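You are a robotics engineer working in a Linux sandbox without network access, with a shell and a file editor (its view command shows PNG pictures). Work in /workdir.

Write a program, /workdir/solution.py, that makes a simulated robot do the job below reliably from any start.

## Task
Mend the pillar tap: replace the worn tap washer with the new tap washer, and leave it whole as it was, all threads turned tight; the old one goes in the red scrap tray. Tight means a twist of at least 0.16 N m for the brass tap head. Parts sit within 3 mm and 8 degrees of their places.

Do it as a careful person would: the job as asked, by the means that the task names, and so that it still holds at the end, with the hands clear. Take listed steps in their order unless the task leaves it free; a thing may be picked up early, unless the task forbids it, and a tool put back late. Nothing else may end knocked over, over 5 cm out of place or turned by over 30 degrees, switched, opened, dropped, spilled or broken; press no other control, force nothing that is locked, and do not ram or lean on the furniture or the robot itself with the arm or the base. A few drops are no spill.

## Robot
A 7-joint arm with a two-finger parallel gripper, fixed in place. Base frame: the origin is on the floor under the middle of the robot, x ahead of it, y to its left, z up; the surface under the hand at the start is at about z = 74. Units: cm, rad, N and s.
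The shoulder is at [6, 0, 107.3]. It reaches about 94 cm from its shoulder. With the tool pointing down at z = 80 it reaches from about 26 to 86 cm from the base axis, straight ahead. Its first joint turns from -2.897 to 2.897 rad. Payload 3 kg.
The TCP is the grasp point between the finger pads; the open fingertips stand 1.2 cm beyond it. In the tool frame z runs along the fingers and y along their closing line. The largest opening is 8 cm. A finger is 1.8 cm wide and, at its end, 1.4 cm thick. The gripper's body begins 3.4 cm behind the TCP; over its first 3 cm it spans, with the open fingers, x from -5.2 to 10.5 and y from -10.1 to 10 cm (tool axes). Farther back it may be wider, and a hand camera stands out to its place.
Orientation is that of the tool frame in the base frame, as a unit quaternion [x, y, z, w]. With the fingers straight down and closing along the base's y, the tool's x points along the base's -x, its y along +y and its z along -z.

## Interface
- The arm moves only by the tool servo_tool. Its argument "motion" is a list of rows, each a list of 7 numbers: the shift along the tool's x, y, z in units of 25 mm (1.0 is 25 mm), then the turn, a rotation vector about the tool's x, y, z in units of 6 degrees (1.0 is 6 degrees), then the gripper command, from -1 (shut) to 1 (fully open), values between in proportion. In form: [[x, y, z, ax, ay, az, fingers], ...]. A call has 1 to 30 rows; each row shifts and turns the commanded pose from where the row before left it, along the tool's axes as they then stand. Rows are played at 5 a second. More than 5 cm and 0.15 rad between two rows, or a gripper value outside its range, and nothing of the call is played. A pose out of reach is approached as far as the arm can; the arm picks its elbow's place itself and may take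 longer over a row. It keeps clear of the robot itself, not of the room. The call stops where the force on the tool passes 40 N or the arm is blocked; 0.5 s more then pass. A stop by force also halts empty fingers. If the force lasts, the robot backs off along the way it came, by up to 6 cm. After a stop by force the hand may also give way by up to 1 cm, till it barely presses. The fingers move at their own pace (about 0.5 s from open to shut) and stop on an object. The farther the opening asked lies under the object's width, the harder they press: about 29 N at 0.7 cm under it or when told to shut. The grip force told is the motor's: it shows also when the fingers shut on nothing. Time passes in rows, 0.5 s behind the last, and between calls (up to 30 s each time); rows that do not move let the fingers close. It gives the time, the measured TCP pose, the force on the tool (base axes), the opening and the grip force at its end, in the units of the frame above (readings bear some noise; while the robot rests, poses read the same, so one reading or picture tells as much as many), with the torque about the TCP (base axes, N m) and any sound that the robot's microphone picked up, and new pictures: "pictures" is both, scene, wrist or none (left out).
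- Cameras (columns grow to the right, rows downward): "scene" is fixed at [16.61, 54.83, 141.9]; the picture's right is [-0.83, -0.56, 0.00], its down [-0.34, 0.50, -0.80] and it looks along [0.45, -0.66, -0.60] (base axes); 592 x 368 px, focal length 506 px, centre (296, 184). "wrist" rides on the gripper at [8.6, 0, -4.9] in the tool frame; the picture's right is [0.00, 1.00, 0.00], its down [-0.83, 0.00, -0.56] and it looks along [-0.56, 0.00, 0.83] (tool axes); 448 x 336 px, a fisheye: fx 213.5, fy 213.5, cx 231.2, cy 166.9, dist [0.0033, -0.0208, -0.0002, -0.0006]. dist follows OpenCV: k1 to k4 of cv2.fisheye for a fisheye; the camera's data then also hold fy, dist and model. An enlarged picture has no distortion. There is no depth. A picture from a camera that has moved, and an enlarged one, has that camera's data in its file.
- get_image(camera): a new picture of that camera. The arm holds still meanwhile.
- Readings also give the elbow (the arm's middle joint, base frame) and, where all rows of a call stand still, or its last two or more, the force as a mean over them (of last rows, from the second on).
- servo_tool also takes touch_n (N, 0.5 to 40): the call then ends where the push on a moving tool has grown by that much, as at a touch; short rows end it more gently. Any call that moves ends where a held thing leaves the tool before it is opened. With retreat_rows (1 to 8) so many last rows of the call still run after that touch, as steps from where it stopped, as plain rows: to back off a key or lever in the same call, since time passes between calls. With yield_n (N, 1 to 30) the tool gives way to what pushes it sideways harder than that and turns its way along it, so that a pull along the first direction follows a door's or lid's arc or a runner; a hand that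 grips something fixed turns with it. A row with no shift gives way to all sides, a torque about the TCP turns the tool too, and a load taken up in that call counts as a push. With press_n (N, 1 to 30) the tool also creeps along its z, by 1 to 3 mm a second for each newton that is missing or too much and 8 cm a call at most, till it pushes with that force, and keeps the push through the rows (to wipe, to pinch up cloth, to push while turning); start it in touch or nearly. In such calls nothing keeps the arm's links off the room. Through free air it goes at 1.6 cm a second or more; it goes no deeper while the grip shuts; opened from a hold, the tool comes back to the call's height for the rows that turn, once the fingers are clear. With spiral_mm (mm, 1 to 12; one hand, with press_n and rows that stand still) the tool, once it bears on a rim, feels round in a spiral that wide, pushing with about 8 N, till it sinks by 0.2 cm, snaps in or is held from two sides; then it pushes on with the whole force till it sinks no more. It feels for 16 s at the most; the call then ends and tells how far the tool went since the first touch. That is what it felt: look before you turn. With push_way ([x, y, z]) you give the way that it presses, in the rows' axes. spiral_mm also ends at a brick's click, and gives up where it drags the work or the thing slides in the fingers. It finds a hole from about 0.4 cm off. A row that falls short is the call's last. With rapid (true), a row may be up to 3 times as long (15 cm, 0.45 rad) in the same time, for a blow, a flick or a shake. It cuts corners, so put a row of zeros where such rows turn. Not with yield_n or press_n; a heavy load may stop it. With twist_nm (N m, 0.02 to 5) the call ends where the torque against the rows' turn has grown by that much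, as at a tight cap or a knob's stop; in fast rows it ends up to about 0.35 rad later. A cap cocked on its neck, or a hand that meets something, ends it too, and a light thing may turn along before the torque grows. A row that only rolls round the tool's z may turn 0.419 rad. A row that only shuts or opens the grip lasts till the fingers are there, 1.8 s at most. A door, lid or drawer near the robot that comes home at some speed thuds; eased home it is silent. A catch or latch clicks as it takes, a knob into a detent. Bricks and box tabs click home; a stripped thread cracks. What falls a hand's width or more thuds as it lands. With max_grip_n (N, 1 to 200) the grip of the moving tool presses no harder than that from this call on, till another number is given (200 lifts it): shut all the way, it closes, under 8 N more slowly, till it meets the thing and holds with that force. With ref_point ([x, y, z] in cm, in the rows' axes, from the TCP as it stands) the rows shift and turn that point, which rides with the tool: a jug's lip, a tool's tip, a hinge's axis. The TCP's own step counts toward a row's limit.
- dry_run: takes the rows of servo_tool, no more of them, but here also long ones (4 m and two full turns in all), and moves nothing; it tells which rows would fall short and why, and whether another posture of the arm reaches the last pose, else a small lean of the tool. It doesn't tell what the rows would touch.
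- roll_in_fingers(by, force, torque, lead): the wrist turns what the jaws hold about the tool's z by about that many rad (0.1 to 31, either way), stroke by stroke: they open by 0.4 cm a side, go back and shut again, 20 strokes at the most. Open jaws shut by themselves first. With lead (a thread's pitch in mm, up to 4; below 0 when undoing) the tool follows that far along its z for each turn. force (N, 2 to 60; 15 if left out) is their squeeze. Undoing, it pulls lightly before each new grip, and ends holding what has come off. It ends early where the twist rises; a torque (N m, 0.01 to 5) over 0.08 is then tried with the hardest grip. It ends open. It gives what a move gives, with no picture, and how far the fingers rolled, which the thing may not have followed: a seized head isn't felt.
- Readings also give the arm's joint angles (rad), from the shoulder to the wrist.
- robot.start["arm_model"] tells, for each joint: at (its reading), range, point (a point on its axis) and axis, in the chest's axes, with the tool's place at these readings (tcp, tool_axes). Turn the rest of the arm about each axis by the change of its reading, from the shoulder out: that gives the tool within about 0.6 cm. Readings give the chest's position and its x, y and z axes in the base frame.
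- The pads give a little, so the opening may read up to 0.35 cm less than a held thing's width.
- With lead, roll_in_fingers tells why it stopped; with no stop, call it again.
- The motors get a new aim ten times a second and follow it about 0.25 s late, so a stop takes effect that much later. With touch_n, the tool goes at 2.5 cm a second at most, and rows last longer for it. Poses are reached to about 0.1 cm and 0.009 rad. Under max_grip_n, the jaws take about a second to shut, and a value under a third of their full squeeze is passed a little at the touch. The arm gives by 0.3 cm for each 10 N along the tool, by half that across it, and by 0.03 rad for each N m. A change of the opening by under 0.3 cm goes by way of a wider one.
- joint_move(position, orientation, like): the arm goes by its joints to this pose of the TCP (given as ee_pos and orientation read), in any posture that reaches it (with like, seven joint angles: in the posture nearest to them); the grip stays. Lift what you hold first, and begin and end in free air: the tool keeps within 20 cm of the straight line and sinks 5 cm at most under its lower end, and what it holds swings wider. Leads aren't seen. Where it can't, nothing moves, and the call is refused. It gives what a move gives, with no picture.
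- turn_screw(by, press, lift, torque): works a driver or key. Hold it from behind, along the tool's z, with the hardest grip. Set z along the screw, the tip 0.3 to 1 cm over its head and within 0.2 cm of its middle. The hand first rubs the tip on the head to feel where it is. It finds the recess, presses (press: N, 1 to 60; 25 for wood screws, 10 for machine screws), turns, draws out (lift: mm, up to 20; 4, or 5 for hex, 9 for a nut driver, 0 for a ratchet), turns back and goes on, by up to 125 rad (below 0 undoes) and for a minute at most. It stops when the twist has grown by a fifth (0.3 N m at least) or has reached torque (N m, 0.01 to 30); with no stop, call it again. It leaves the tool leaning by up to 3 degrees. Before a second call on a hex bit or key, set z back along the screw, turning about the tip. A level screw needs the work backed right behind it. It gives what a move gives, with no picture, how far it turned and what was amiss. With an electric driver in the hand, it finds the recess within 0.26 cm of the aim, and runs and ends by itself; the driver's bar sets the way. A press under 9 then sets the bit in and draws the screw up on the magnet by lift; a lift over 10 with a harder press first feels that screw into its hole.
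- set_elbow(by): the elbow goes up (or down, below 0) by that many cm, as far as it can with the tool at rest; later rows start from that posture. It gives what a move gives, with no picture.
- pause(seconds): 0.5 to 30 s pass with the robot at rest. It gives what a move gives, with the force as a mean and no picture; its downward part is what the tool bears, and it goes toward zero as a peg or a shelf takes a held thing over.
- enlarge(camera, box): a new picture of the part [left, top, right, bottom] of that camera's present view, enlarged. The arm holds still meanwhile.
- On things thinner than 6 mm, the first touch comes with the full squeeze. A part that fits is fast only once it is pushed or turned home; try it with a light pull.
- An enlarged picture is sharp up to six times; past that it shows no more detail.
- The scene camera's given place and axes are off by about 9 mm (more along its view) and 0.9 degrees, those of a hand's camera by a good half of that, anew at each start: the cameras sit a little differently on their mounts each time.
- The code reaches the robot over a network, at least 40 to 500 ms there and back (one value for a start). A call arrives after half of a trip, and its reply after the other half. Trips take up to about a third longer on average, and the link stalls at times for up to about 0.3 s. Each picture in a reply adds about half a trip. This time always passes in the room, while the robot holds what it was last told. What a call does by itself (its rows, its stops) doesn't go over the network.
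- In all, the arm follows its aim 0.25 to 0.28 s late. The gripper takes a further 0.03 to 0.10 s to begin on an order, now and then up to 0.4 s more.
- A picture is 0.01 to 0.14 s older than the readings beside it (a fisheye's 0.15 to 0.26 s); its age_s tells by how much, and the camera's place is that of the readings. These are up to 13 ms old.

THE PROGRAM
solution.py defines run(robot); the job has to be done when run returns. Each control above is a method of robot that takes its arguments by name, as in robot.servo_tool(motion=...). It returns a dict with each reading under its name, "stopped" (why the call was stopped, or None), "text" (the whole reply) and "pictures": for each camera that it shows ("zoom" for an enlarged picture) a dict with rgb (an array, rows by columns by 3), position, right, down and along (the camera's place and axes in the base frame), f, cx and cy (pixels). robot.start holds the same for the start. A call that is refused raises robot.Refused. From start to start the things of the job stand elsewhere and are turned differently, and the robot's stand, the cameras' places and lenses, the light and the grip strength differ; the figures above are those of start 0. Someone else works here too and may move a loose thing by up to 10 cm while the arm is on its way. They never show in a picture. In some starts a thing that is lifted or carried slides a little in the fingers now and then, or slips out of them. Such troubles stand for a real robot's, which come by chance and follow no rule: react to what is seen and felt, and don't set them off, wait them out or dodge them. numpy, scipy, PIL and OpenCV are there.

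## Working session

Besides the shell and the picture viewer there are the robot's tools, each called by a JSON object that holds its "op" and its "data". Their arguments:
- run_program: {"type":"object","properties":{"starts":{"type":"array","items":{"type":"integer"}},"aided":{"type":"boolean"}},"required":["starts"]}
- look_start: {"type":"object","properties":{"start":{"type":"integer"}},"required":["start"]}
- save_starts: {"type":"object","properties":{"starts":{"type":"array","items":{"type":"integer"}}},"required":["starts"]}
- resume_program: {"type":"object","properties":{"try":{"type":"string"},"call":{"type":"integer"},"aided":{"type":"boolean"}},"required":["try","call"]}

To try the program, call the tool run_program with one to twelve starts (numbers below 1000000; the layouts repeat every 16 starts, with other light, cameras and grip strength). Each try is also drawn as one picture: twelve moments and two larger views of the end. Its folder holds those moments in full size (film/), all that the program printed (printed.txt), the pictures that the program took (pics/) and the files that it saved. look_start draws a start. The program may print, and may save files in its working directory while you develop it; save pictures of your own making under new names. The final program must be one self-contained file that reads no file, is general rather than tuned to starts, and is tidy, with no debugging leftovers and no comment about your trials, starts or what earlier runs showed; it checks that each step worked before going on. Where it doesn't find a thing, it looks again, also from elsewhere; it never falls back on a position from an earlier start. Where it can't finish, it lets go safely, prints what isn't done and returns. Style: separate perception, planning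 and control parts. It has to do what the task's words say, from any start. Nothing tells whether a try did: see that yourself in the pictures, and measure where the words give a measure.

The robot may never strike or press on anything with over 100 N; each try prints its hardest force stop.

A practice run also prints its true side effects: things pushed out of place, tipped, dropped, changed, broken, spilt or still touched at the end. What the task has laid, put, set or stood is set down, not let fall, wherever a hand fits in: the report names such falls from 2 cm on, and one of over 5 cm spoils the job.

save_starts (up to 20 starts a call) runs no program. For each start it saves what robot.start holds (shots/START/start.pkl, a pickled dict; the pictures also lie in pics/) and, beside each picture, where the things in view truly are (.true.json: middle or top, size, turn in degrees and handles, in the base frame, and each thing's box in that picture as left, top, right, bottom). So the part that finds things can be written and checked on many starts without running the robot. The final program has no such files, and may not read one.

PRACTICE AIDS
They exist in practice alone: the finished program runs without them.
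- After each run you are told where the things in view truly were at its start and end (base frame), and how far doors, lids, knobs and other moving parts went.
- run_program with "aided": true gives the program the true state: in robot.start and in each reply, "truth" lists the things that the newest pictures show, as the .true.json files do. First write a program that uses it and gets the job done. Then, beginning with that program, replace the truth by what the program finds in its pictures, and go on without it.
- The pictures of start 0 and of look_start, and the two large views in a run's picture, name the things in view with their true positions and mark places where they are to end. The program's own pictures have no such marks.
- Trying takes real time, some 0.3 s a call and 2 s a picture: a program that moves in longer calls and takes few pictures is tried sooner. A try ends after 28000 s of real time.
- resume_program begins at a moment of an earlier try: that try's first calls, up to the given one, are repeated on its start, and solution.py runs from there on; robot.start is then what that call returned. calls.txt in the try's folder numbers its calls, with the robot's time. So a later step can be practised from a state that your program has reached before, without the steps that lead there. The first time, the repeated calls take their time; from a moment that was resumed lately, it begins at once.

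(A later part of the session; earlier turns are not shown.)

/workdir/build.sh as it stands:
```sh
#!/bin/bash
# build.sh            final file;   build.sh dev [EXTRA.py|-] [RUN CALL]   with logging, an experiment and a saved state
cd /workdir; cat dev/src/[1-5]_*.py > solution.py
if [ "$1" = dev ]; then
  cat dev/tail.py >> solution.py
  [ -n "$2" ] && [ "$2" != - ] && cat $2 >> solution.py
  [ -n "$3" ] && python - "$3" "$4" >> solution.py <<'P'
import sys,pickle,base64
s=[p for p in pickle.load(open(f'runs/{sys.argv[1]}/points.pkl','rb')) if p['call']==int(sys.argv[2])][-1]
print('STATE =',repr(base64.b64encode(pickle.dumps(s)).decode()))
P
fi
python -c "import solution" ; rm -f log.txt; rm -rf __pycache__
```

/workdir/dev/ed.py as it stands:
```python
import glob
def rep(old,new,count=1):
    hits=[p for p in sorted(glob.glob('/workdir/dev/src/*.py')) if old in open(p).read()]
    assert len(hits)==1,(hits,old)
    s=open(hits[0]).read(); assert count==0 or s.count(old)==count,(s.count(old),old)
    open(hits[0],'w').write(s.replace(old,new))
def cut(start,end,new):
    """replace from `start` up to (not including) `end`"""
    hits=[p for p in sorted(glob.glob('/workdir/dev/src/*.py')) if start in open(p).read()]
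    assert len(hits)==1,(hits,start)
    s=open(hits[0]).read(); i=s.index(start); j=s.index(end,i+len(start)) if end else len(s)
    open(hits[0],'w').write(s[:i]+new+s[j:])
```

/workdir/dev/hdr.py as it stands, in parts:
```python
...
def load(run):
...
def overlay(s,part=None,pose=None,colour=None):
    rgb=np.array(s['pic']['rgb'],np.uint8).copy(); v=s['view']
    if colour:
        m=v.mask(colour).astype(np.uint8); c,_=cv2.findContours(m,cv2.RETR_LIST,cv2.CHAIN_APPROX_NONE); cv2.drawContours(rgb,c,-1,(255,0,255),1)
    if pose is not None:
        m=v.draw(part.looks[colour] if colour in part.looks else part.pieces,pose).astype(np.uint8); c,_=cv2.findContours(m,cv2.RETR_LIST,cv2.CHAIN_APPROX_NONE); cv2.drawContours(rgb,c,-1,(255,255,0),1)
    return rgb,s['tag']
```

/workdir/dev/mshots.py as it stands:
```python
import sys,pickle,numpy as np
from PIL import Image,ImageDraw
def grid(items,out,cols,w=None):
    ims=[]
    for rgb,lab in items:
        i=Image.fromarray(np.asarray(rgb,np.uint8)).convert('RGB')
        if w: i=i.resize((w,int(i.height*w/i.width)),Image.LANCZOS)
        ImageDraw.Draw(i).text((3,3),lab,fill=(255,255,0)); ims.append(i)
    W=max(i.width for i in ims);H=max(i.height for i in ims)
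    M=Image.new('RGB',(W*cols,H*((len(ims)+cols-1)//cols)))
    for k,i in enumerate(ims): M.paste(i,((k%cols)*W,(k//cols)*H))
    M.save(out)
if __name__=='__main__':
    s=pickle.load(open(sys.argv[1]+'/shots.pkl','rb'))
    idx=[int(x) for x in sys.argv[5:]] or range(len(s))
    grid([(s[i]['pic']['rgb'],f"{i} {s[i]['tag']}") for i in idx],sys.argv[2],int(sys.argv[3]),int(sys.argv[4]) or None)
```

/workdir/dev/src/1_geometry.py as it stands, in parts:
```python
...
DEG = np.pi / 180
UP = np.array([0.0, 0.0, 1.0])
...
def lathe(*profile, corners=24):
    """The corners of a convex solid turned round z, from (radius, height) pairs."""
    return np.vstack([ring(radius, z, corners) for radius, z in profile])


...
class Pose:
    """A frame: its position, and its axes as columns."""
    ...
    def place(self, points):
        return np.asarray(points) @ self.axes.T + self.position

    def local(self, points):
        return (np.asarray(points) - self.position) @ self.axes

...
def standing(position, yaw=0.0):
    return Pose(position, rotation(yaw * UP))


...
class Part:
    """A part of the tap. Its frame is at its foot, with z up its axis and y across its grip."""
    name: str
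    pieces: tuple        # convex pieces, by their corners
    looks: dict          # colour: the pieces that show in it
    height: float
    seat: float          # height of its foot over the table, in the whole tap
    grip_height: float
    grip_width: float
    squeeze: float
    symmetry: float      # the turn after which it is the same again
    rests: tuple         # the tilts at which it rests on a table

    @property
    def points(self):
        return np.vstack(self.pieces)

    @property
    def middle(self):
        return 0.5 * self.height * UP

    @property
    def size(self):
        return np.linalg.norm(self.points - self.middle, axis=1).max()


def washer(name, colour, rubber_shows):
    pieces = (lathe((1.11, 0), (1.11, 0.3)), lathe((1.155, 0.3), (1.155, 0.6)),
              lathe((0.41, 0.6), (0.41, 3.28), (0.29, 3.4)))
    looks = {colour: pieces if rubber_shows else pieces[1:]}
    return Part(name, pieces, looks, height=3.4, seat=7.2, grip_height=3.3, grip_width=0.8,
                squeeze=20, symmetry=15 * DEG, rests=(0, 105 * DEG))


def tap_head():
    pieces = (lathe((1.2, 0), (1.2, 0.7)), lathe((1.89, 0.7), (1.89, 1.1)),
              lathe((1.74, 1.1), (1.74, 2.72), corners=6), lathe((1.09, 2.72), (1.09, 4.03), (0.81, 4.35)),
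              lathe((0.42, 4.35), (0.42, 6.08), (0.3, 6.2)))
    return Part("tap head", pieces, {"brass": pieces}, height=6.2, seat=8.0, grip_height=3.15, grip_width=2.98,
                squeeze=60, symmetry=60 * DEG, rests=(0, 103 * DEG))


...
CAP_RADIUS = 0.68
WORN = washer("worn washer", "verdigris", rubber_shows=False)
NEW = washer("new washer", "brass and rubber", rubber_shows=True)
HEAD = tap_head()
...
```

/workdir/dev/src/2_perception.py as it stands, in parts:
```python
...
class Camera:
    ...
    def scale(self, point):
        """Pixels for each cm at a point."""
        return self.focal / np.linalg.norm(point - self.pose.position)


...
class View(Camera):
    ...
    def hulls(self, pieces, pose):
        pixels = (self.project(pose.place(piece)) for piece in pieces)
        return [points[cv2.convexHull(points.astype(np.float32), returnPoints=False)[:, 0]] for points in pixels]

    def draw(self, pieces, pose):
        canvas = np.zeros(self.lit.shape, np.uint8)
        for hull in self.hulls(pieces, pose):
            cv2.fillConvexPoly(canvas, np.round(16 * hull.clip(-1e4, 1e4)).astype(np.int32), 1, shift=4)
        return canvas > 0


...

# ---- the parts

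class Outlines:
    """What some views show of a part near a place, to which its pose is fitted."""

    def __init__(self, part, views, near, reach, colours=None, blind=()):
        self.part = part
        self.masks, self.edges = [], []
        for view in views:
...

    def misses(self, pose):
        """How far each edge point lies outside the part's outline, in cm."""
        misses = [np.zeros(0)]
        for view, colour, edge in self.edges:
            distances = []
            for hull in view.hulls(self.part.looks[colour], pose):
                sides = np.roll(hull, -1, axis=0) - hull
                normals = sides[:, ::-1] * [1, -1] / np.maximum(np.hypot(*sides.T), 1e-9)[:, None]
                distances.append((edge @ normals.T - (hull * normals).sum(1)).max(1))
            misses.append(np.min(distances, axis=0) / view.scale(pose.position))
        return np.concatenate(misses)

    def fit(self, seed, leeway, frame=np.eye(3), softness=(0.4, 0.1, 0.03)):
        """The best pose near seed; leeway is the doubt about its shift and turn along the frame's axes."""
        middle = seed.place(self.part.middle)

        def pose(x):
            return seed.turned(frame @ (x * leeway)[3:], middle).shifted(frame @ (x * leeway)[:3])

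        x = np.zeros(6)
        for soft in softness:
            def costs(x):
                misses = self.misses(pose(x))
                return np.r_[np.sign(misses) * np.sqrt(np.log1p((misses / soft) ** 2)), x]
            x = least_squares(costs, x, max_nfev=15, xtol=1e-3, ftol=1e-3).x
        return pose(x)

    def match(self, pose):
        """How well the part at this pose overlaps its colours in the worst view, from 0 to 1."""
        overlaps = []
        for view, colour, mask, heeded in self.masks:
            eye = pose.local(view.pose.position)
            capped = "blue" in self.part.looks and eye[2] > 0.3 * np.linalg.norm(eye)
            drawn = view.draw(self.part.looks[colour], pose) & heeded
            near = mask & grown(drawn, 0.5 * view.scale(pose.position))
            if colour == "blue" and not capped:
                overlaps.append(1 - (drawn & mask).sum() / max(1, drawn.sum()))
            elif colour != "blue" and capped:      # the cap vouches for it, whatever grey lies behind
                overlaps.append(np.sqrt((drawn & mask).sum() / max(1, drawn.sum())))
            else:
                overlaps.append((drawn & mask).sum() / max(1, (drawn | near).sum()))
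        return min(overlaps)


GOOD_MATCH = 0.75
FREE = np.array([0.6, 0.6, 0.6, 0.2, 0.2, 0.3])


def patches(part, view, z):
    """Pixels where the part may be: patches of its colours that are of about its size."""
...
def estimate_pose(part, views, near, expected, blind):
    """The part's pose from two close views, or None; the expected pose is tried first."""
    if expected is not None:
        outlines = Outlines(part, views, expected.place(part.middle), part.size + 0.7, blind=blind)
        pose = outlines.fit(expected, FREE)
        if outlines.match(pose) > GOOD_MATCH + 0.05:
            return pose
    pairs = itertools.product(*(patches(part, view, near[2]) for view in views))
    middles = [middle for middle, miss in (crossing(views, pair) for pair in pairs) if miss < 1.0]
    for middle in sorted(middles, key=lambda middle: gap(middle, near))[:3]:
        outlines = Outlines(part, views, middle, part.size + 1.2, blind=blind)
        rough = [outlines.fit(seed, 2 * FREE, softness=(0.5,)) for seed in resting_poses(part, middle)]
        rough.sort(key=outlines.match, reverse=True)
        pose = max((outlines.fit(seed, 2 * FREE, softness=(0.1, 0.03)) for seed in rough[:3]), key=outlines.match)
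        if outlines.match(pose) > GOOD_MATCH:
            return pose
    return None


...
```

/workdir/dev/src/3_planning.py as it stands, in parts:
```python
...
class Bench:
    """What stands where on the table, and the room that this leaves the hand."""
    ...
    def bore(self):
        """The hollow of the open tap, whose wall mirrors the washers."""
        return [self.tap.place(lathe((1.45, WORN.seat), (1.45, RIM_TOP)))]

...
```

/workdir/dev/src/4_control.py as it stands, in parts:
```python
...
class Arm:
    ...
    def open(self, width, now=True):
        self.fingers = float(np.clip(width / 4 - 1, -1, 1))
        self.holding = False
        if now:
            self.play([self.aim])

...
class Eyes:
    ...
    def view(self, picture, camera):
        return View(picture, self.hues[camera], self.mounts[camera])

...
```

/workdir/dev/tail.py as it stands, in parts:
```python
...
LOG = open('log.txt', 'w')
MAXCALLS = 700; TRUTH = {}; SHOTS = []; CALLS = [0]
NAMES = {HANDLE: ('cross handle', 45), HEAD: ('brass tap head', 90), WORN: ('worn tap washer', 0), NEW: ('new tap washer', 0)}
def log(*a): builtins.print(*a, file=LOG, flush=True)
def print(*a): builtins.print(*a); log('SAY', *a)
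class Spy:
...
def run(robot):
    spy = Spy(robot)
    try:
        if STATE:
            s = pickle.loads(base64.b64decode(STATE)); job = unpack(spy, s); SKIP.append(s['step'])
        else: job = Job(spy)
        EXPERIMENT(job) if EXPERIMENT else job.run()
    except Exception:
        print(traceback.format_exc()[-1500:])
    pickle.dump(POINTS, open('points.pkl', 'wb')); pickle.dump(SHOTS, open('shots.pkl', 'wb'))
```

View /workdir/tmp/m.png

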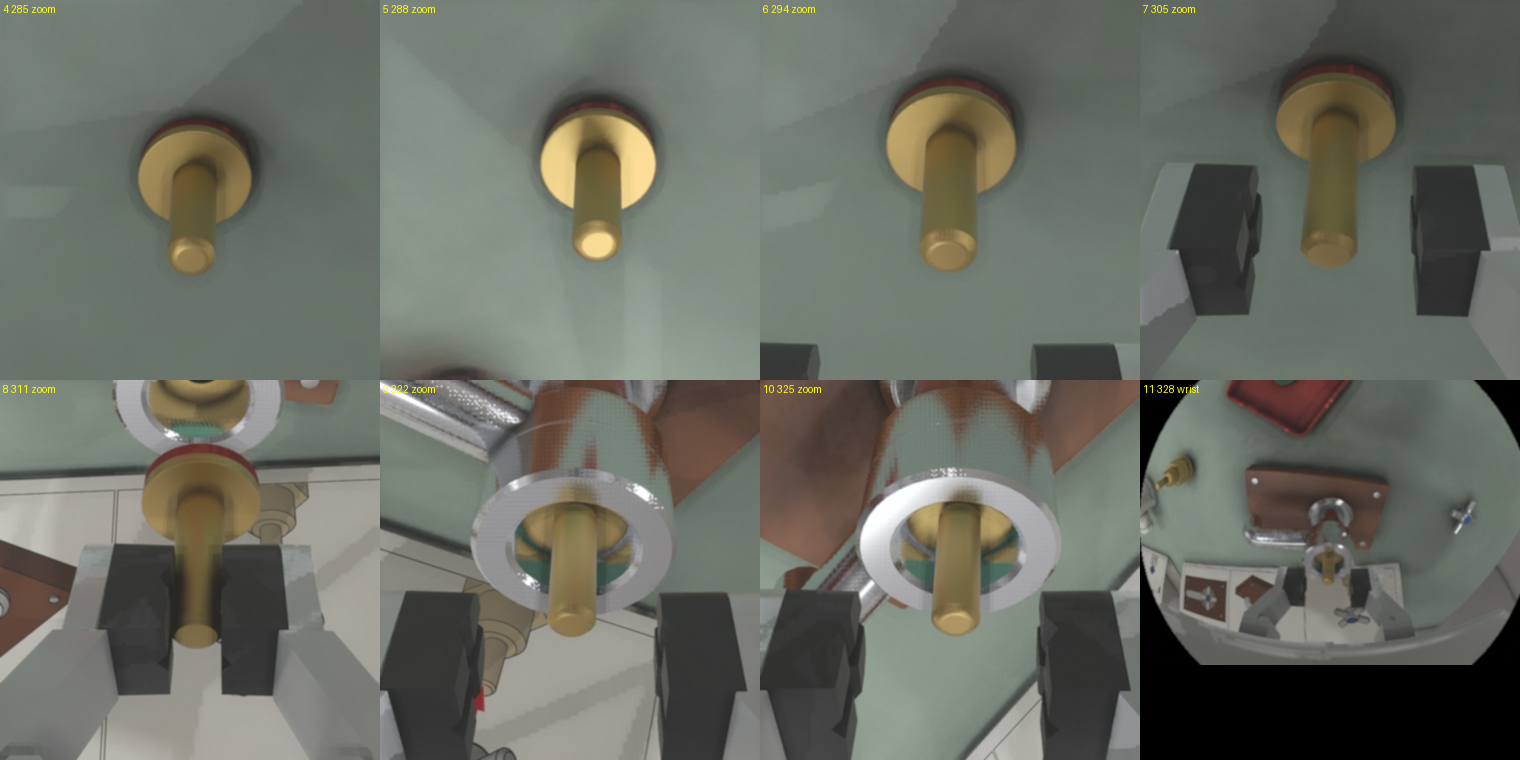

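```bash
cd /workdir && cat > tmp/a.py <<'P'
exec(open('/workdir/dev/hdr.py').read())
S,P=load('019')
tap=Pose(*P['tap']); b=Bench.__new__(Bench); b.tap=tap
pose=standing(tap.position+NEW.seat*UP)
views=[S[9]['view'],S[10]['view']]
o=Outlines(NEW,views,pose.place(NEW.middle),NEW.size+0.7,blind=b.bore())
f=o.fit(pose,FREE); print(f.position,f.tilt/DEG,o.match(f),o.match(pose))
grid([overlay(S[i],NEW,p,colour='brass and rubber') for p in (pose,f) for i in (9,10)],'tmp/m.png',4,380)
for i,pts in ((9,[(195,200),(190,240),(120,230),(115,260),(215,60),(300,40),(195,100)]),(10,[(195,200),(190,240),(60,60),(120,80),(250,50)]),(4,[(190,220),(190,128),(160,180)])):
    v=S[i]['view'];k=v.lit.shape[1]/380
    for x,y in pts: print(i,(x,y),v.hue[int(y*k),int(x*k)],S[i]['pic']['rgb'][int(y*k),int(x*k)])
P
python tmp/a.py
```

```text
[65.76  8.69 81.06] 26.47861449567904 0.1338063862138875 0.898355754857997
9 (195, 200) [ 0.24 -0.33] [132 113  73]
9 (190, 240) [ 0.25 -0.33] [137 116  76]
9 (120, 230) [ 0.16 -0.11] [113 104  86]
9 (115, 260) [ 0.15 -0.1 ] [111 104  87]
9 (215, 60) [0.06 0.  ] [114 117 108]
9 (300, 40) [ 0.37 -0.09] [100  75  63]
9 (195, 100) [0.12 0.05] [134 130 126]
10 (195, 200) [ 0.2  -0.33] [122 109  72]
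10 (190, 240) [ 0.23 -0.34] [173 150  98]
10 (60, 60) [ 0.31 -0.04] [72 57 50]
10 (120, 80) [ 0.25 -0.07] [103  87  74]
10 (250, 50) [0.04 0.  ] [108 114 106]
4 (190, 220) [ 0.17 -0.38] [97 89 56]
4 (190, 128) [ 0.13 -0.3 ] [83 79 53]
4 (160, 180) [ 0.24 -0.36] [154 132  84]
```

View /workdir/tmp/m.png

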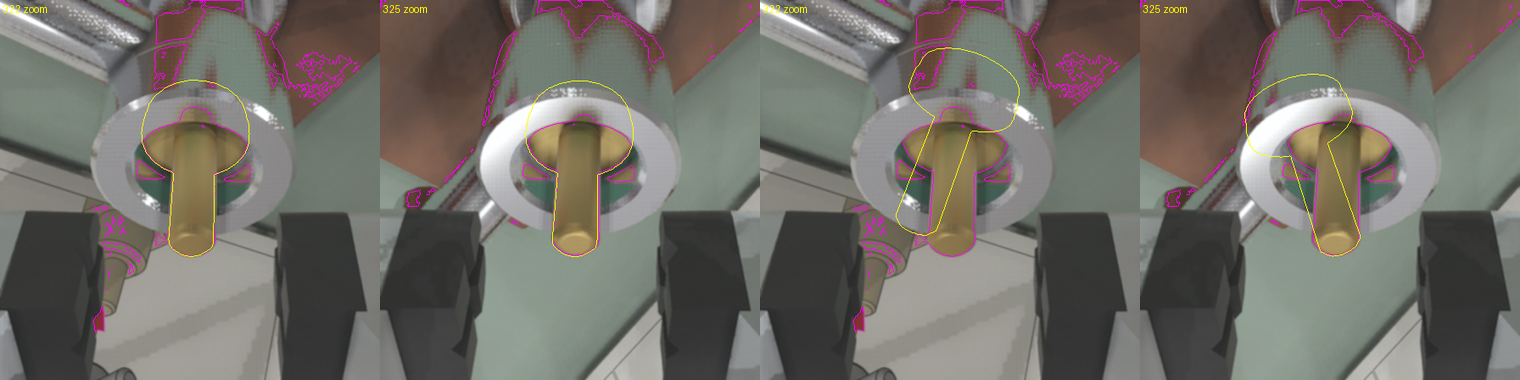

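```bash
cd /workdir && python - <<'P'
import sys; sys.path.insert(0,'dev')
from ed import *
cut('def washer(name','def tap_head','''def washer(name, colour):
    rubber = lathe((1.11, 0), (1.11, 0.3))
    metal = (lathe((1.155, 0.3), (1.155, 0.6)), lathe((0.41, 0.6), (0.41, 3.28), (0.29, 3.4)))
    return Part(name, (rubber, *metal), {colour: metal}, height=3.4, seat=7.2, grip_height=3.3, grip_width=0.8,
                squeeze=20, symmetry=15 * DEG, rests=(0, 105 * DEG), sole=(rubber,))


''')
rep('''    rests: tuple         # the tilts at which it rests on a table
''','''    rests: tuple         # the tilts at which it rests on a table
    sole: tuple = ()     # pieces of another colour, which hide the rest from below
''')
rep('washer("worn washer", "verdigris", rubber_shows=False)','washer("worn washer", "verdigris")')
rep('washer("new washer", "brass and rubber", rubber_shows=True)','washer("new washer", "brass")')
cut('    "brass and rubber"','    "verdigris"','')
cut('    def draw(self, pieces, pose):','        canvas =','''    def outside(self, pieces, pose, pixels):
        """How many pixels each of these lies outside the pieces' outline."""
        distances = [np.full(len(pixels), np.inf)]
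        for hull in self.hulls(pieces, pose):
            sides = np.roll(hull, -1, axis=0) - hull
            normals = sides[:, ::-1] * [1, -1] / np.maximum(np.hypot(*sides.T), 1e-9)[:, None]
            distances.append((pixels @ normals.T - (hull * normals).sum(1)).max(1))
        return np.min(distances, axis=0)

    def draw(self, pieces, pose):
''')
cut('    def misses(self, pose):','    def fit(','''    def screens(self, view, pose):
        return self.part.sole if pose.local(view.pose.position)[2] < 0 else ()

    def misses(self, pose):
        """How far each edge point lies outside the part's outline, in cm."""
        return np.concatenate([np.zeros(0)] + [
            np.maximum(view.outside(self.part.looks[colour], pose, edge), -view.outside(self.screens(view, pose), pose, edge))
            / view.scale(pose.position) for view, colour, edge in self.edges])

''')
rep("drawn = view.draw(self.part.looks[colour], pose) & heeded","drawn = view.draw(self.part.looks[colour], pose) & ~view.draw(self.screens(view, pose), pose) & heeded")
rep('''        pose = outlines.fit(expected, FREE)
        if outlines.match(pose) > GOOD_MATCH + 0.05:
            return pose
''','''        pose = max((outlines.fit(expected, FREE, softness=softness) for softness in (FINE, COARSE)), key=outlines.match)
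        if outlines.match(pose) > GOOD_MATCH + 0.05:
            return pose
''')
rep("softness=(0.4, 0.1, 0.03)):","softness=COARSE):")
rep("softness=(0.1, 0.03))","softness=FINE)")
rep('''GOOD_MATCH = 0.75
FREE = np.array([0.6, 0.6, 0.6, 0.2, 0.2, 0.3])


''','')
rep('''# ---- the parts

''','''# ---- the parts

GOOD_MATCH = 0.75
FREE = np.array([0.6, 0.6, 0.6, 0.2, 0.2, 0.3])
COARSE, FINE = (0.4, 0.1, 0.03), (0.08, 0.03)    # the misses, in cm, past which an edge point counts less


''')
P
bash build.sh dev - 019_start0 282
```

```text
(no output)
```

{"op": "resume_program", "data": {"try": "019_start0", "call": 282, "aided": true}}

```text
start 0: the program ran to its end; ended at 646 s after 200 calls; force stops 0; side effects: none; picture: runs/020_start0/film.png
truly, at the start (base frame, cm): new tap washer middle [49.8, 14.9, 75.7], turned 68.0 degrees; brass tap head middle [66.8, 9.0, 85.1], turned -90.0 degrees; cross handle middle [66.8, 9.0, 88.2], turned -90.0 degrees; scrap tray top [53.3, 2.9, 74.4], turned -118.0 degrees; red scrap tray middle [53.3, 2.9, 74.9], turned -118.0 degrees; red seal middle [56.8, -25.5, 74.6], turned -90.0 degrees; trap body middle [68.2, -24.5, 77.6], turned 0.0 degrees
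truly, at the end (base frame, cm): brass tap head middle [66.8, 9.0, 85.1], turned -90.0 degrees; cross handle middle [66.8, 9.0, 88.2], turned -90.0 degrees; worn tap washer middle [52.6, 2.9, 76.1], turned -104.0 degrees; scrap tray top [53.3, 2.9, 74.4], turned -118.0 degrees; red scrap tray middle [53.3, 2.9, 74.9], turned -118.0 degrees; trap body middle [68.2, -24.5, 77.6], turned 0.0 degrees; red seal middle [56.8, -25.5, 74.6], turned -90.0 degrees; tap leaflet middle [88.3, 1.8, 87.3], turned -78.0 degrees
The tap is mended.
```

```bash
cd /workdir && sed -n '/STEP screw/,$p' runs/020_start0/log.txt | sed 's/stopped in row/row/; s/the force on the tool changed by as much as was/touch/' | cut -c1-170 | awk '/GRIP tap/{f=1} f' | head -110
```

```text
GRIP tap head at call 361 shift=[-0.37 -0.    0.14] swing=[ 0.16  1.15 -0.24] new err=[-0.19  0.29 -0.11] tilt=1.0/1 dyaw=-0.5 old err=[-0.   -0.03  0.02] tilt=0.4/1 dyaw
  362 n=5  p=[66.94  9.   88.16] a=[120.7  -0.2   0.4] F=[1.4, 0.5, -2.5] Tz=-0.01 w=3.01 g=29.0 
  363 n=1  p=[66.7   9.05 88.08] a=[120.7  -0.2  -0.1] F=[0.1, -0.4, -2.4] Tz=0.02 w=3.01 g=29.3 
  364 n=1  p=[66.77  9.07 88.17] a=[120.2   0.2  -0.1] F=[0.4, -0.8, -1.9] Tz=0.0 w=3.01 g=29.6 
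  365 n=25 {'press_n': 4, 'yield_n': 1} p=[66.79  9.04 85.68] a=[120.3   0.2   0. ] F=[-0.4, -0.5, 2.4] Tz=0.02 w=3.01 g=29.2 
  366 n=1  p=[66.8   9.04 85.69] a=[120.3   0.2   0. ] F=[-0.2, 0.3, 0.4] Tz=0.01 w=4.8 g=0.2 
  367 n=1  p=[66.71  9.14 85.54] a=[120.3   0.2   0. ] F=[0.0, 0.0, 0.1] Tz=-0.01 w=4.8 g=0.1 
  368 n=1  p=[66.72  9.12 85.55] a=[120.3   0.2   0. ] F=[0.4, 0.4, -0.4] Tz=-0.04 w=4.8 g=0.1 
  369 n=1  p=[66.79  9.02 85.57] a=[120.3   0.2   0. ] F=[-1.2, 0.0, -0.6] Tz=-0.02 w=4.8 g=0.1 
  370 n=1  p=[66.72  9.11 85.65] a=[120.3   0.2   0. ] F=[-0.4, 1.4, 0.3] Tz=0.02 w=4.8 g=0.1 
  371 n=3 {'max_grip_n': 60} p=[66.74  9.11 85.66] a=[120.3   0.2   0. ] F=[-0.9, 0.7, 0.1] Tz=-0.03 w=2.97 g=28.4 
  372 n=21 {'twist_nm': 0.1} p=[66.86  8.92 85.55] a=[-59.9   0.1  -0.1] F=[4.1, -2.2, 0.1] Tz=-0.03 w=2.97 g=28.9 
  373 n=1  p=[66.86  8.92 85.55] a=[-60.    0.2   0. ] F=[-0.1, 0.2, 0.5] Tz=0.0 w=4.79 g=0.0 
  374 n=8  p=[66.75  9.19 85.79] a=[120.9   0.2  -0.1] F=[-0.5, -0.2, 0.0] Tz=0.02 w=4.79 g=0.2 
  375 n=1  p=[66.72  9.16 85.74] a=[120.4   0.2  -0.1] F=[-0.3, 0.6, -0.1] Tz=-0.01 w=4.79 g=0.1 
  376 n=1  p=[66.77  9.07 85.62] a=[120.4   0.1  -0.1] F=[0.1, -0.1, 0.7] Tz=0.01 w=4.79 g=0.1 
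  377 n=3 {'max_grip_n': 60} p=[66.77  9.07 85.63] a=[120.1   0.1  -0.1] F=[-0.3, -0.9, 0.1] Tz=0.0 w=2.98 g=29.8 
  378 n=21 {'twist_nm': 0.1} p=[66.84  8.99 85.53] a=[-60.    0.2   0. ] F=[5.6, -0.2, -0.4] Tz=-0.05 w=2.98 g=28.8 
  379 n=1  p=[66.84  9.   85.53] a=[-60.3   0.1  -0.1] F=[0.6, -0.8, 0.6] Tz=-0.03 w=4.77 g=0.0 
  380 n=8  p=[66.68  9.05 85.59] a=[120.7   0.1   0.2] F=[0.3, -0.1, -0.4] Tz=-0.01 w=4.77 g=0.1 
  381 n=1  p=[66.66  9.05 85.58] a=[120.    0.1   0.2] F=[-0.3, -0.9, -1.3] Tz=0.03 w=4.77 g=0.1 
  382 n=1  p=[66.75  9.09 85.46] a=[120.    0.1   0.2] F=[-0.5, -1.1, 0.3] Tz=-0.03 w=4.77 g=0.1 
  383 n=3 {'max_grip_n': 60} p=[66.78  9.09 85.47] a=[120.    0.1   0.2] F=[0.9, 0.4, 0.4] Tz=0.0 w=2.99 g=29.7 
  384 n=21 {'twist_nm': 0.1} p=[66.82  8.96 85.35] a=[-60.    0.1   0.1] F=[3.6, -0.7, -0.1] Tz=0.0 w=2.99 g=28.9 
  385 n=1  p=[66.78  9.04 85.58] a=[-59.5   0.1   0.1] F=[1.0, -0.8, 0.0] Tz=0.05 w=4.76 g=0.2 
  386 n=8  p=[66.73  9.12 85.53] a=[120.7   0.    0. ] F=[-0.3, -0.5, -0.7] Tz=-0.01 w=4.76 g=0.0 
  387 n=1  p=[66.72  9.14 85.51] a=[120.   0.   0.] F=[0.2, -0.4, -0.3] Tz=0.0 w=4.76 g=0.0 
  388 n=1  p=[66.8   9.02 85.42] a=[120.5   0.    0. ] F=[0.3, 0.8, -0.4] Tz=0.0 w=4.76 g=0.2 
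  389 n=1  p=[66.76  8.98 85.44] a=[120.5   0.    0. ] F=[-1.0, 0.2, 0.5] Tz=0.0 w=4.76 g=0.1 
  390 n=1  p=[66.69  9.05 85.42] a=[120.   0.   0.] F=[0.0, 0.1, -0.5] Tz=-0.02 w=4.76 g=0.2 
  391 n=3 {'max_grip_n': 60} p=[66.72  9.16 85.42] a=[120.   -0.1  -0.1] F=[2.7, 1.3, 0.1] Tz=0.0 w=3.01 g=29.1 
  392 n=21 {'twist_nm': 0.1} p=[66.87  8.91 85.37] a=[-60.1  -0.1  -0.1] F=[4.3, -4.9, 0.2] Tz=-0.05 w=3.01 g=29.4 
  393 n=1  p=[66.87  8.92 85.37] a=[-60.1  -0.1  -0.1] F=[0.0, 0.2, 0.5] Tz=-0.01 w=4.79 g=0.0 
  394 n=8  p=[66.75  9.12 85.46] a=[120.4  -0.1   0.2] F=[0.3, -0.1, 0.0] Tz=0.0 w=4.79 g=0.1 
  395 n=1  p=[66.73  9.1  85.44] a=[120.   -0.2   0.1] F=[-0.2, 0.2, -0.6] Tz=-0.02 w=4.79 g=0.1 
  396 n=1  p=[66.74  9.09 85.44] a=[120.   -0.2   0.1] F=[0.3, -0.1, 0.5] Tz=0.01 w=4.79 g=0.1 
  397 n=1  p=[66.72  9.09 85.34] a=[120.5   0.3   0.1] F=[0.1, -0.2, 0.1] Tz=0.01 w=4.79 g=0.0 
  398 n=3 {'max_grip_n': 60} p=[66.74  9.08 85.33] a=[120.5   0.3   0.1] F=[0.8, 0.3, -0.6] Tz=-0.01 w=2.99 g=29.2 
  399 n=21 {'twist_nm': 0.1} p=[66.84  8.96 85.24] a=[-60.1   0.1  -0.1] F=[3.3, -4.1, 0.3] Tz=0.02 w=2.99 g=29.4 
  400 n=1  p=[66.84  8.95 85.24] a=[-60.3   0.1  -0.1] F=[0.0, 0.3, -0.1] Tz=0.0 w=4.74 g=0.0 
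  401 n=8  p=[66.79  9.12 85.25] a=[120.7   0.1  -0.3] F=[0.2, -0.1, -0.4] Tz=0.01 w=4.74 g=0.1 
  402 n=1  p=[66.78  9.16 85.24] a=[120.3   0.1  -0.3] F=[0.0, 0.0, -0.8] Tz=-0.01 w=4.74 g=0.0 
  403 n=1  p=[66.73  9.09 85.35] a=[120.3   0.2   0.3] F=[0.4, -0.6, 0.7] Tz=0.01 w=4.74 g=0.0 
  404 n=1  p=[66.73  9.08 85.34] a=[120.3   0.1  -0.3] F=[0.4, 0.1, 0.6] Tz=-0.02 w=4.74 g=0.1 
  405 n=1  p=[66.71  9.1  85.19] a=[120.3   0.1   0.4] F=[0.8, 0.3, -0.2] Tz=-0.01 w=4.74 g=0.2 
  406 n=3 {'max_grip_n': 60} p=[66.76  9.1  85.18] a=[120.3   0.1   0.2] F=[3.9, 1.3, -0.3] Tz=-0.02 w=2.97 g=29.4 
  407 n=21 {'twist_nm': 0.1} p=[66.86  8.96 85.13] a=[-40.2   0.    0.1] F=[0.0, 0.0, 0.4] Tz=-0.08 w=2.97 g=29.3 row 21: the torque grew by the amount asked; the command
  408 n=1  p=[66.86  8.96 85.13] a=[-41.3   0.    0.1] F=[2.5, -1.0, 0.4] Tz=0.13 w=2.97 g=29.3 
  409 n=1  p=[66.86  8.95 85.13] a=[-42.8   0.    0.1] F=[0.1, 0.2, 0.3] Tz=0.16 w=2.97 g=28.7 
  410 n=1  p=[66.86  8.95 85.13] a=[-44.    0.    0.1] F=[-0.8, 1.0, -1.0] Tz=0.17 w=2.97 g=29.3 
  411 n=1  p=[66.86  8.95 85.13] a=[-45.9   0.    0.1] F=[1.0, -0.5, 0.5] Tz=0.17 w=2.97 g=28.6 
  412 n=1  p=[66.86  8.95 85.13] a=[-47.3   0.2   0.1] F=[-0.2, -0.7, -0.9] Tz=0.2 w=2.97 g=29.5 
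  413 n=1  p=[66.85  8.95 85.13] a=[-48.7   0.    0.1] F=[3.5, 0.2, 0.4] Tz=0.29 w=2.97 g=28.7 
  414 n=1  p=[66.85  8.95 85.13] a=[-50.2   0.    0.1] F=[-0.5, -0.8, 1.6] Tz=0.24 w=2.97 g=28.8 
  415 n=1  p=[66.85  8.95 85.13] a=[-51.4   0.    0.1] F=[0.3, -0.3, 3.9] Tz=0.28 w=2.97 g=29.0 
  416 n=1  p=[66.85  8.94 85.13] a=[-53.2  -0.1   0.2] F=[0.2, -0.1, 2.8] Tz=0.23 w=2.97 g=29.5 
  417 n=1  p=[66.85  8.94 85.13] a=[-54.6   0.1   0.1] F=[-2.6, -0.2, 1.9] Tz=0.24 w=2.97 g=28.8 
  418 n=1  p=[66.85  8.94 85.12] a=[-56.2   0.1   0.1] F=[-3.4, -1.1, 1.6] Tz=0.27 w=2.97 g=29.1 
  419 n=1  p=[66.85  8.94 85.12] a=[-57.6   0.1   0.1] F=[-3.2, -2.0, 1.3] Tz=0.3 w=2.97 g=29.3 
  420 n=1  p=[66.84  8.94 85.12] a=[-59.    0.1   0.1] F=[-2.8, -0.8, 1.7] Tz=0.31 w=2.97 g=29.2 
  421 n=1  p=[66.84  8.94 85.12] a=[-60.   0.   0.] F=[0.9, -0.6, -0.3] Tz=0.62 w=2.97 g=28.8 
  422 n=1  p=[66.84  8.94 85.17] a=[-60.9   0.    0. ] F=[-0.6, 0.1, 0.0] Tz=-0.01 w=4.77 g=0.1 
  423 n=4  p=[66.79  8.99 90.69] a=[-60.9   0.    0. ] F=[-0.1, 0.1, -1.5] Tz=-0.01 w=4.77 g=0.1 
  424 n=10  p=[64.8   8.67 90.69] a=[ 8.  -0.2 -0. ] F=[-0.6, 0.3, -0.4] Tz=0.01 w=4.77 g=0.0 
  425 n=1  p=[64.77  8.68 89.54] a=[ 7.8 -0.2 -0. ] F=[-0.5, 0.1, -0.6] Tz=0.0 w=4.77 g=0.1 
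  428 n=13  p=[67.02  7.1  89.58] a=[97.9  0.   0. ] F=[0.5, 0.1, -0.1] Tz=-0.01 w=4.77 g=0.0 
EST tap head at call 430 [66.74  9.11 81.99] err=[-0.07  0.1  -0.01] tilt=0.3/0 dyaw=0.5 match=0.96 0.5s
STEP push the handle on POINT call=430 t=579.7
  431 n=7  p=[63.5  25.41 89.69] a=[52.7  0.1  0.1] F=[0.5, -1.1, -0.3] Tz=-0.01 w=4.77 g=0.1 
  432 n=1  p=[63.45 25.51 87.15] a=[53.   0.   0.3] F=[0.4, -0.2, 0.3] Tz=0.03 w=4.77 g=0.3 
  435 n=13  p=[62.95 28.29 87.07] a=[-37.4   0.    0.1] F=[1.0, -0.7, 0.4] Tz=0.01 w=4.77 g=0.1 
EST handle at call 437 [64.66 27.11 73.97] err=[-0.03  0.01 -0.08] tilt=0.7/0 dyaw=0.1 match=0.96 0.3s
  438 dry every row is in reach
  439 n=1  p=[62.95 28.27 87.07] a=[-37.1   0.    0.1] F=[-0.8, -0.3, -0.4] Tz=0.01 w=4.77 g=0.2 
  440 n=11  p=[64.61 27.15 87.08] a=[38.4  0.1  0. ] F=[0.9, 0.1, -0.1] Tz=-0.06 w=4.77 g=0.2 
  441 n=2  p=[64.57 27.22 79.29] a=[38.2  0.1  0. ] F=[-0.1, 0.3, 0.0] Tz=-0.01 w=4.77 g=0.1 
  444 n=3  p=[64.54 27.15 77.84] a=[38.2  0.1  0. ] F=[-0.1, -0.9, -0.2] Tz=0.01 w=4.77 g=0.0 
  445 n=1  p=[64.61 27.21 77.84] a=[38.2  0.1  0. ] F=[-0.1, 0.5, 0.0] Tz=0.0 w=4.77 g=0.0 
  446 n=1  p=[64.67 27.13 77.95] a=[38.2  0.1  0. ] F=[0.4, -0.2, -0.2] Tz=0.0 w=4.77 g=0.1 
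  447 n=1  p=[64.79 27.09 77.81] a=[38.2  0.1  0. ] F=[-0.3, 0.0, -0.4] Tz=0.0 w=4.77 g=0.0 
  448 n=5 {'touch_n': 6} p=[64.76 27.08 75.66] a=[38.2 -0.4 -0. ] F=[0.0, -0.2, 0.2] Tz=0.05 w=4.77 g=0.1 
  449 n=1  p=[64.73 27.07 75.61] a=[38.2 -0.4 -0. ] F=[-0.5, 0.2, 0.2] Tz=0.01 w=4.77 g=0.1 
  450 n=1  p=[64.71 27.1  75.62] a=[38.2  0.1  0. ] F=[0.2, -0.3, 0.6] Tz=-0.01 w=4.77 g=0.0 
  453 n=3 {'max_grip_n': 60} p=[64.72 27.08 75.62] a=[38.2  0.1 -0.1] F=[-0.5, 0.0, 1.0] Tz=0.0 w=3.02 g=28.6 
  454 n=2  p=[64.67 27.01 77.08] a=[38.2  0.1 -0.1] F=[0.5, 0.3, -0.8] Tz=-0.01 w=3.02 g=28.7 
  455 n=7  p=[64.61 27.   92.37] a=[38.2  0.1 -0.1] F=[-0.5, -0.6, 0.3] Tz=0.02 w=3.01 g=29.2 
  456 n=8  p=[66.73  8.82 92.36] a=[44.7  0.2  0.1] F=[-0.2, 0.5, -0.4] Tz=-0.03 w=3.01 g=29.6 
GRIP handle at call 458 shift=[-0.11  0.03  0.09] swing=[-0.32  3.59  0.02] new err=[-0.01  0.12 -0.15] tilt=3.8/0 dyaw=-0.3 old err=[-0.07  0.02 -0.06] tilt=0.2/0 dyaw=-
  459 n=5  p=[66.67  8.99 90.32] a=[44.9  0.   0. ] F=[0.2, 0.8, -0.5] Tz=-0.02 w=3.01 g=29.1 
  460 n=1  p=[66.79  8.99 90.24] a=[44.9  0.   0. ] F=[-0.3, -0.3, -1.2] Tz=0.0 w=3.01 g=29.0 
  461 n=1  p=[66.73  9.09 90.24] a=[44.9 -0.1 -0. ] F=[-0.6, 0.1, -0.6] Tz=0.02 w=3.01 g=29.1 
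  462 n=25 {'press_n': 4, 'yield_n': 1} p=[66.8   9.03 88.83] a=[44.9  0.   0. ] F=[-0.1, -1.4, 3.2] Tz=-0.01 w=3.01 g=29.1  heard: snap
  463 n=10 {'touch_n': 10} p=[66.8   9.03 88.83] a=[44.9  0.   0. ] F=[1.7, -0.5, 1.3] Tz=0.0 w=3.01 g=28.9 row 5: touch aske
  464 n=1  p=[66.71  8.97 88.79] a=[44.9  0.   0. ] F=[0.6, 0.2, 0.4] Tz=0.01 w=4.81 g=0.0 
  465 n=2  p=[66.72  8.97 91.43] a=[44.8  0.   0. ] F=[0.2, -0.4, 0.8] Tz=0.03 w=4.81 g=0.0 
  466 n=1  p=[66.7   8.97 92.54] a=[44.9 -0.1 -0. ] F=[-0.2, -0.5, -0.6] Tz=0.02 w=4.81 g=0.2 
  467 n=1  p=[65.17  7.72 92.56] a=[37.7  0.   0. ] F=[0.7, 0.5, -0.3] Tz=0.03 w=4.81 g=0.1 
  470 n=13  p=[65.6  10.59 92.58] a=[-52.1   0.1  -0.1] F=[0.2, 0.3, 0.6] Tz=-0.02 w=4.81 g=0.0 
EST handle at call 472 [66.7   9.08 87.19] err=[-0.07  0.07 -0.06] tilt=1.5/0 dyaw=-0.5 match=0.93 0.3s
STEP see that the worn washer is still in the tray POINT call=472 t=631.6
  473 n=4  p=[51.48  4.68 92.28] a=[-56.5  -0.3  -0.1] F=[-0.4, 0.6, -0.6] Tz=0.01 w=4.81 g=0.0 
  474 n=2  p=[51.26  4.72 86.8 ] a=[-56.5  -0.3  -0.3] F=[-0.2, 0.4, 0.2] Tz=0.02 w=4.81 g=0.1 
  477 n=13  p=[50.87  1.84 86.91] a=[33.5 -0.  -0.3] F=[0.2, -0.2, -0.3] Tz=0.0 w=4.81 g=0.1 
EST worn washer at call 479 [52.57  2.96 74.39] err=[-0.03  0.06 -0.01] tilt=0.1/0 dyaw=1.3 match=0.88 0.2s
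  480 n=9  p=[53.38  0.81 86.97] a=[93.2  0.  -0.2] F=[0.4, 0.8, 0.2] Tz=-0.01 w=4.81 g=0.0 
STEP see that the worn washer is still in the tray POINT call=481 t=643.1
  482 n=10  p=[ 53.46   0.82 106.23] a=[93.   0.  -0.2] F=[0.4, -1.2, 0.7] Tz=0.01 w=4.81 g=0.1 
SAY The tap is mended.
```

View /workdir/runs/020_start0/film.png

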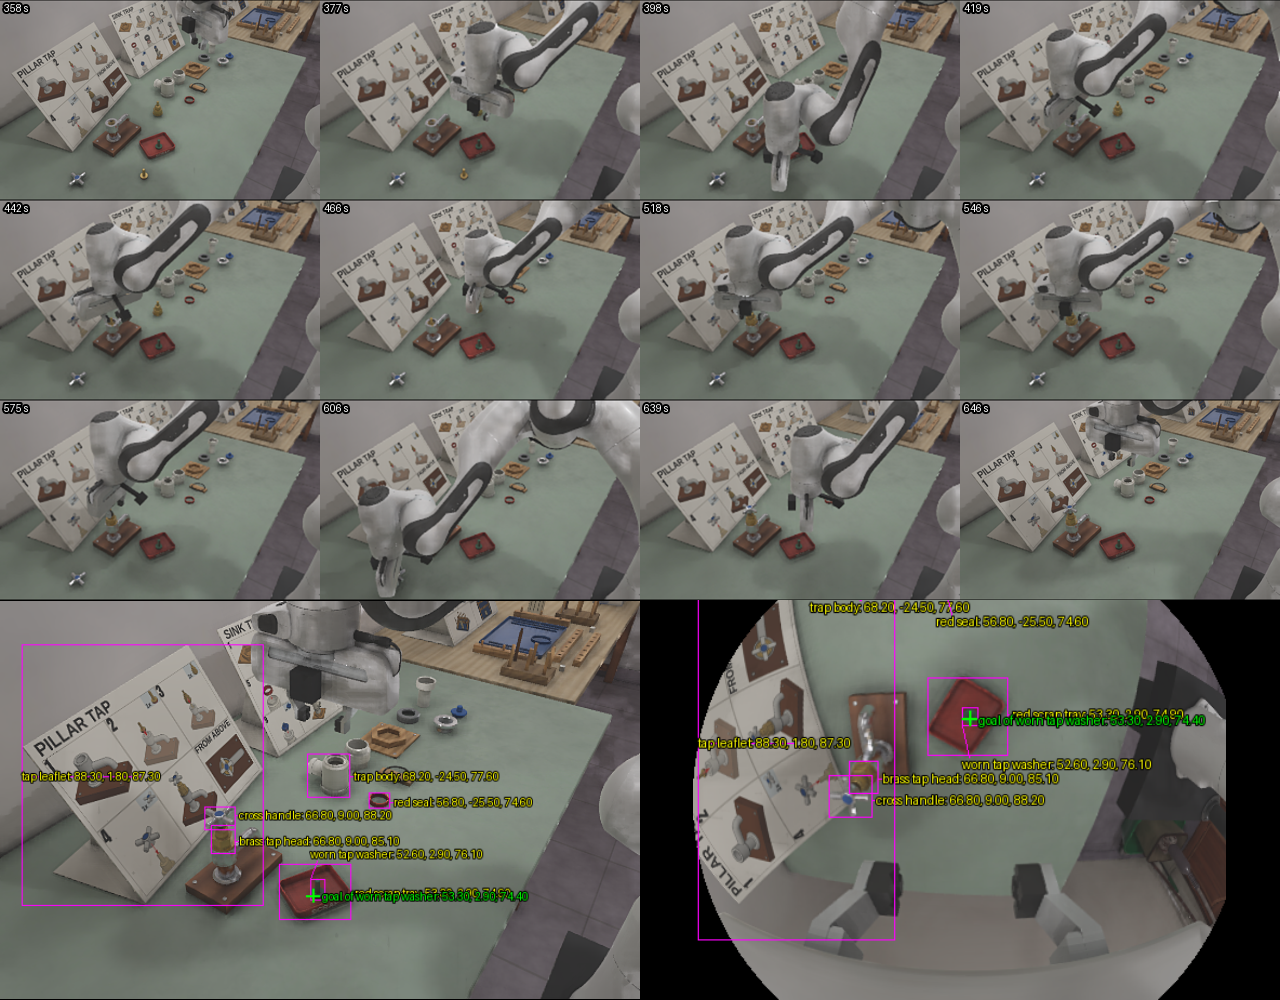

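```bash
cd /workdir && python - <<'P'
s=open('dev/tail.py').read()
s=s.replace("print(traceback.format_exc()[-1500:])","log(traceback.format_exc()); print(traceback.format_exc()[-150:])")
s=s.replace("def print(*a): builtins.print(*a); log('SAY', *a)","SAID = set()\ndef print(*a):\n    log('SAY', *a)\n    if a[0][:90] not in SAID: SAID.add(a[0][:90]); builtins.print(a[0][:130])")
s=s.replace("MAXCALLS = 700","MAXCALLS = 800")
open('dev/tail.py','w').write(s)
P
bash build.sh dev
```

```text
(no output)
```

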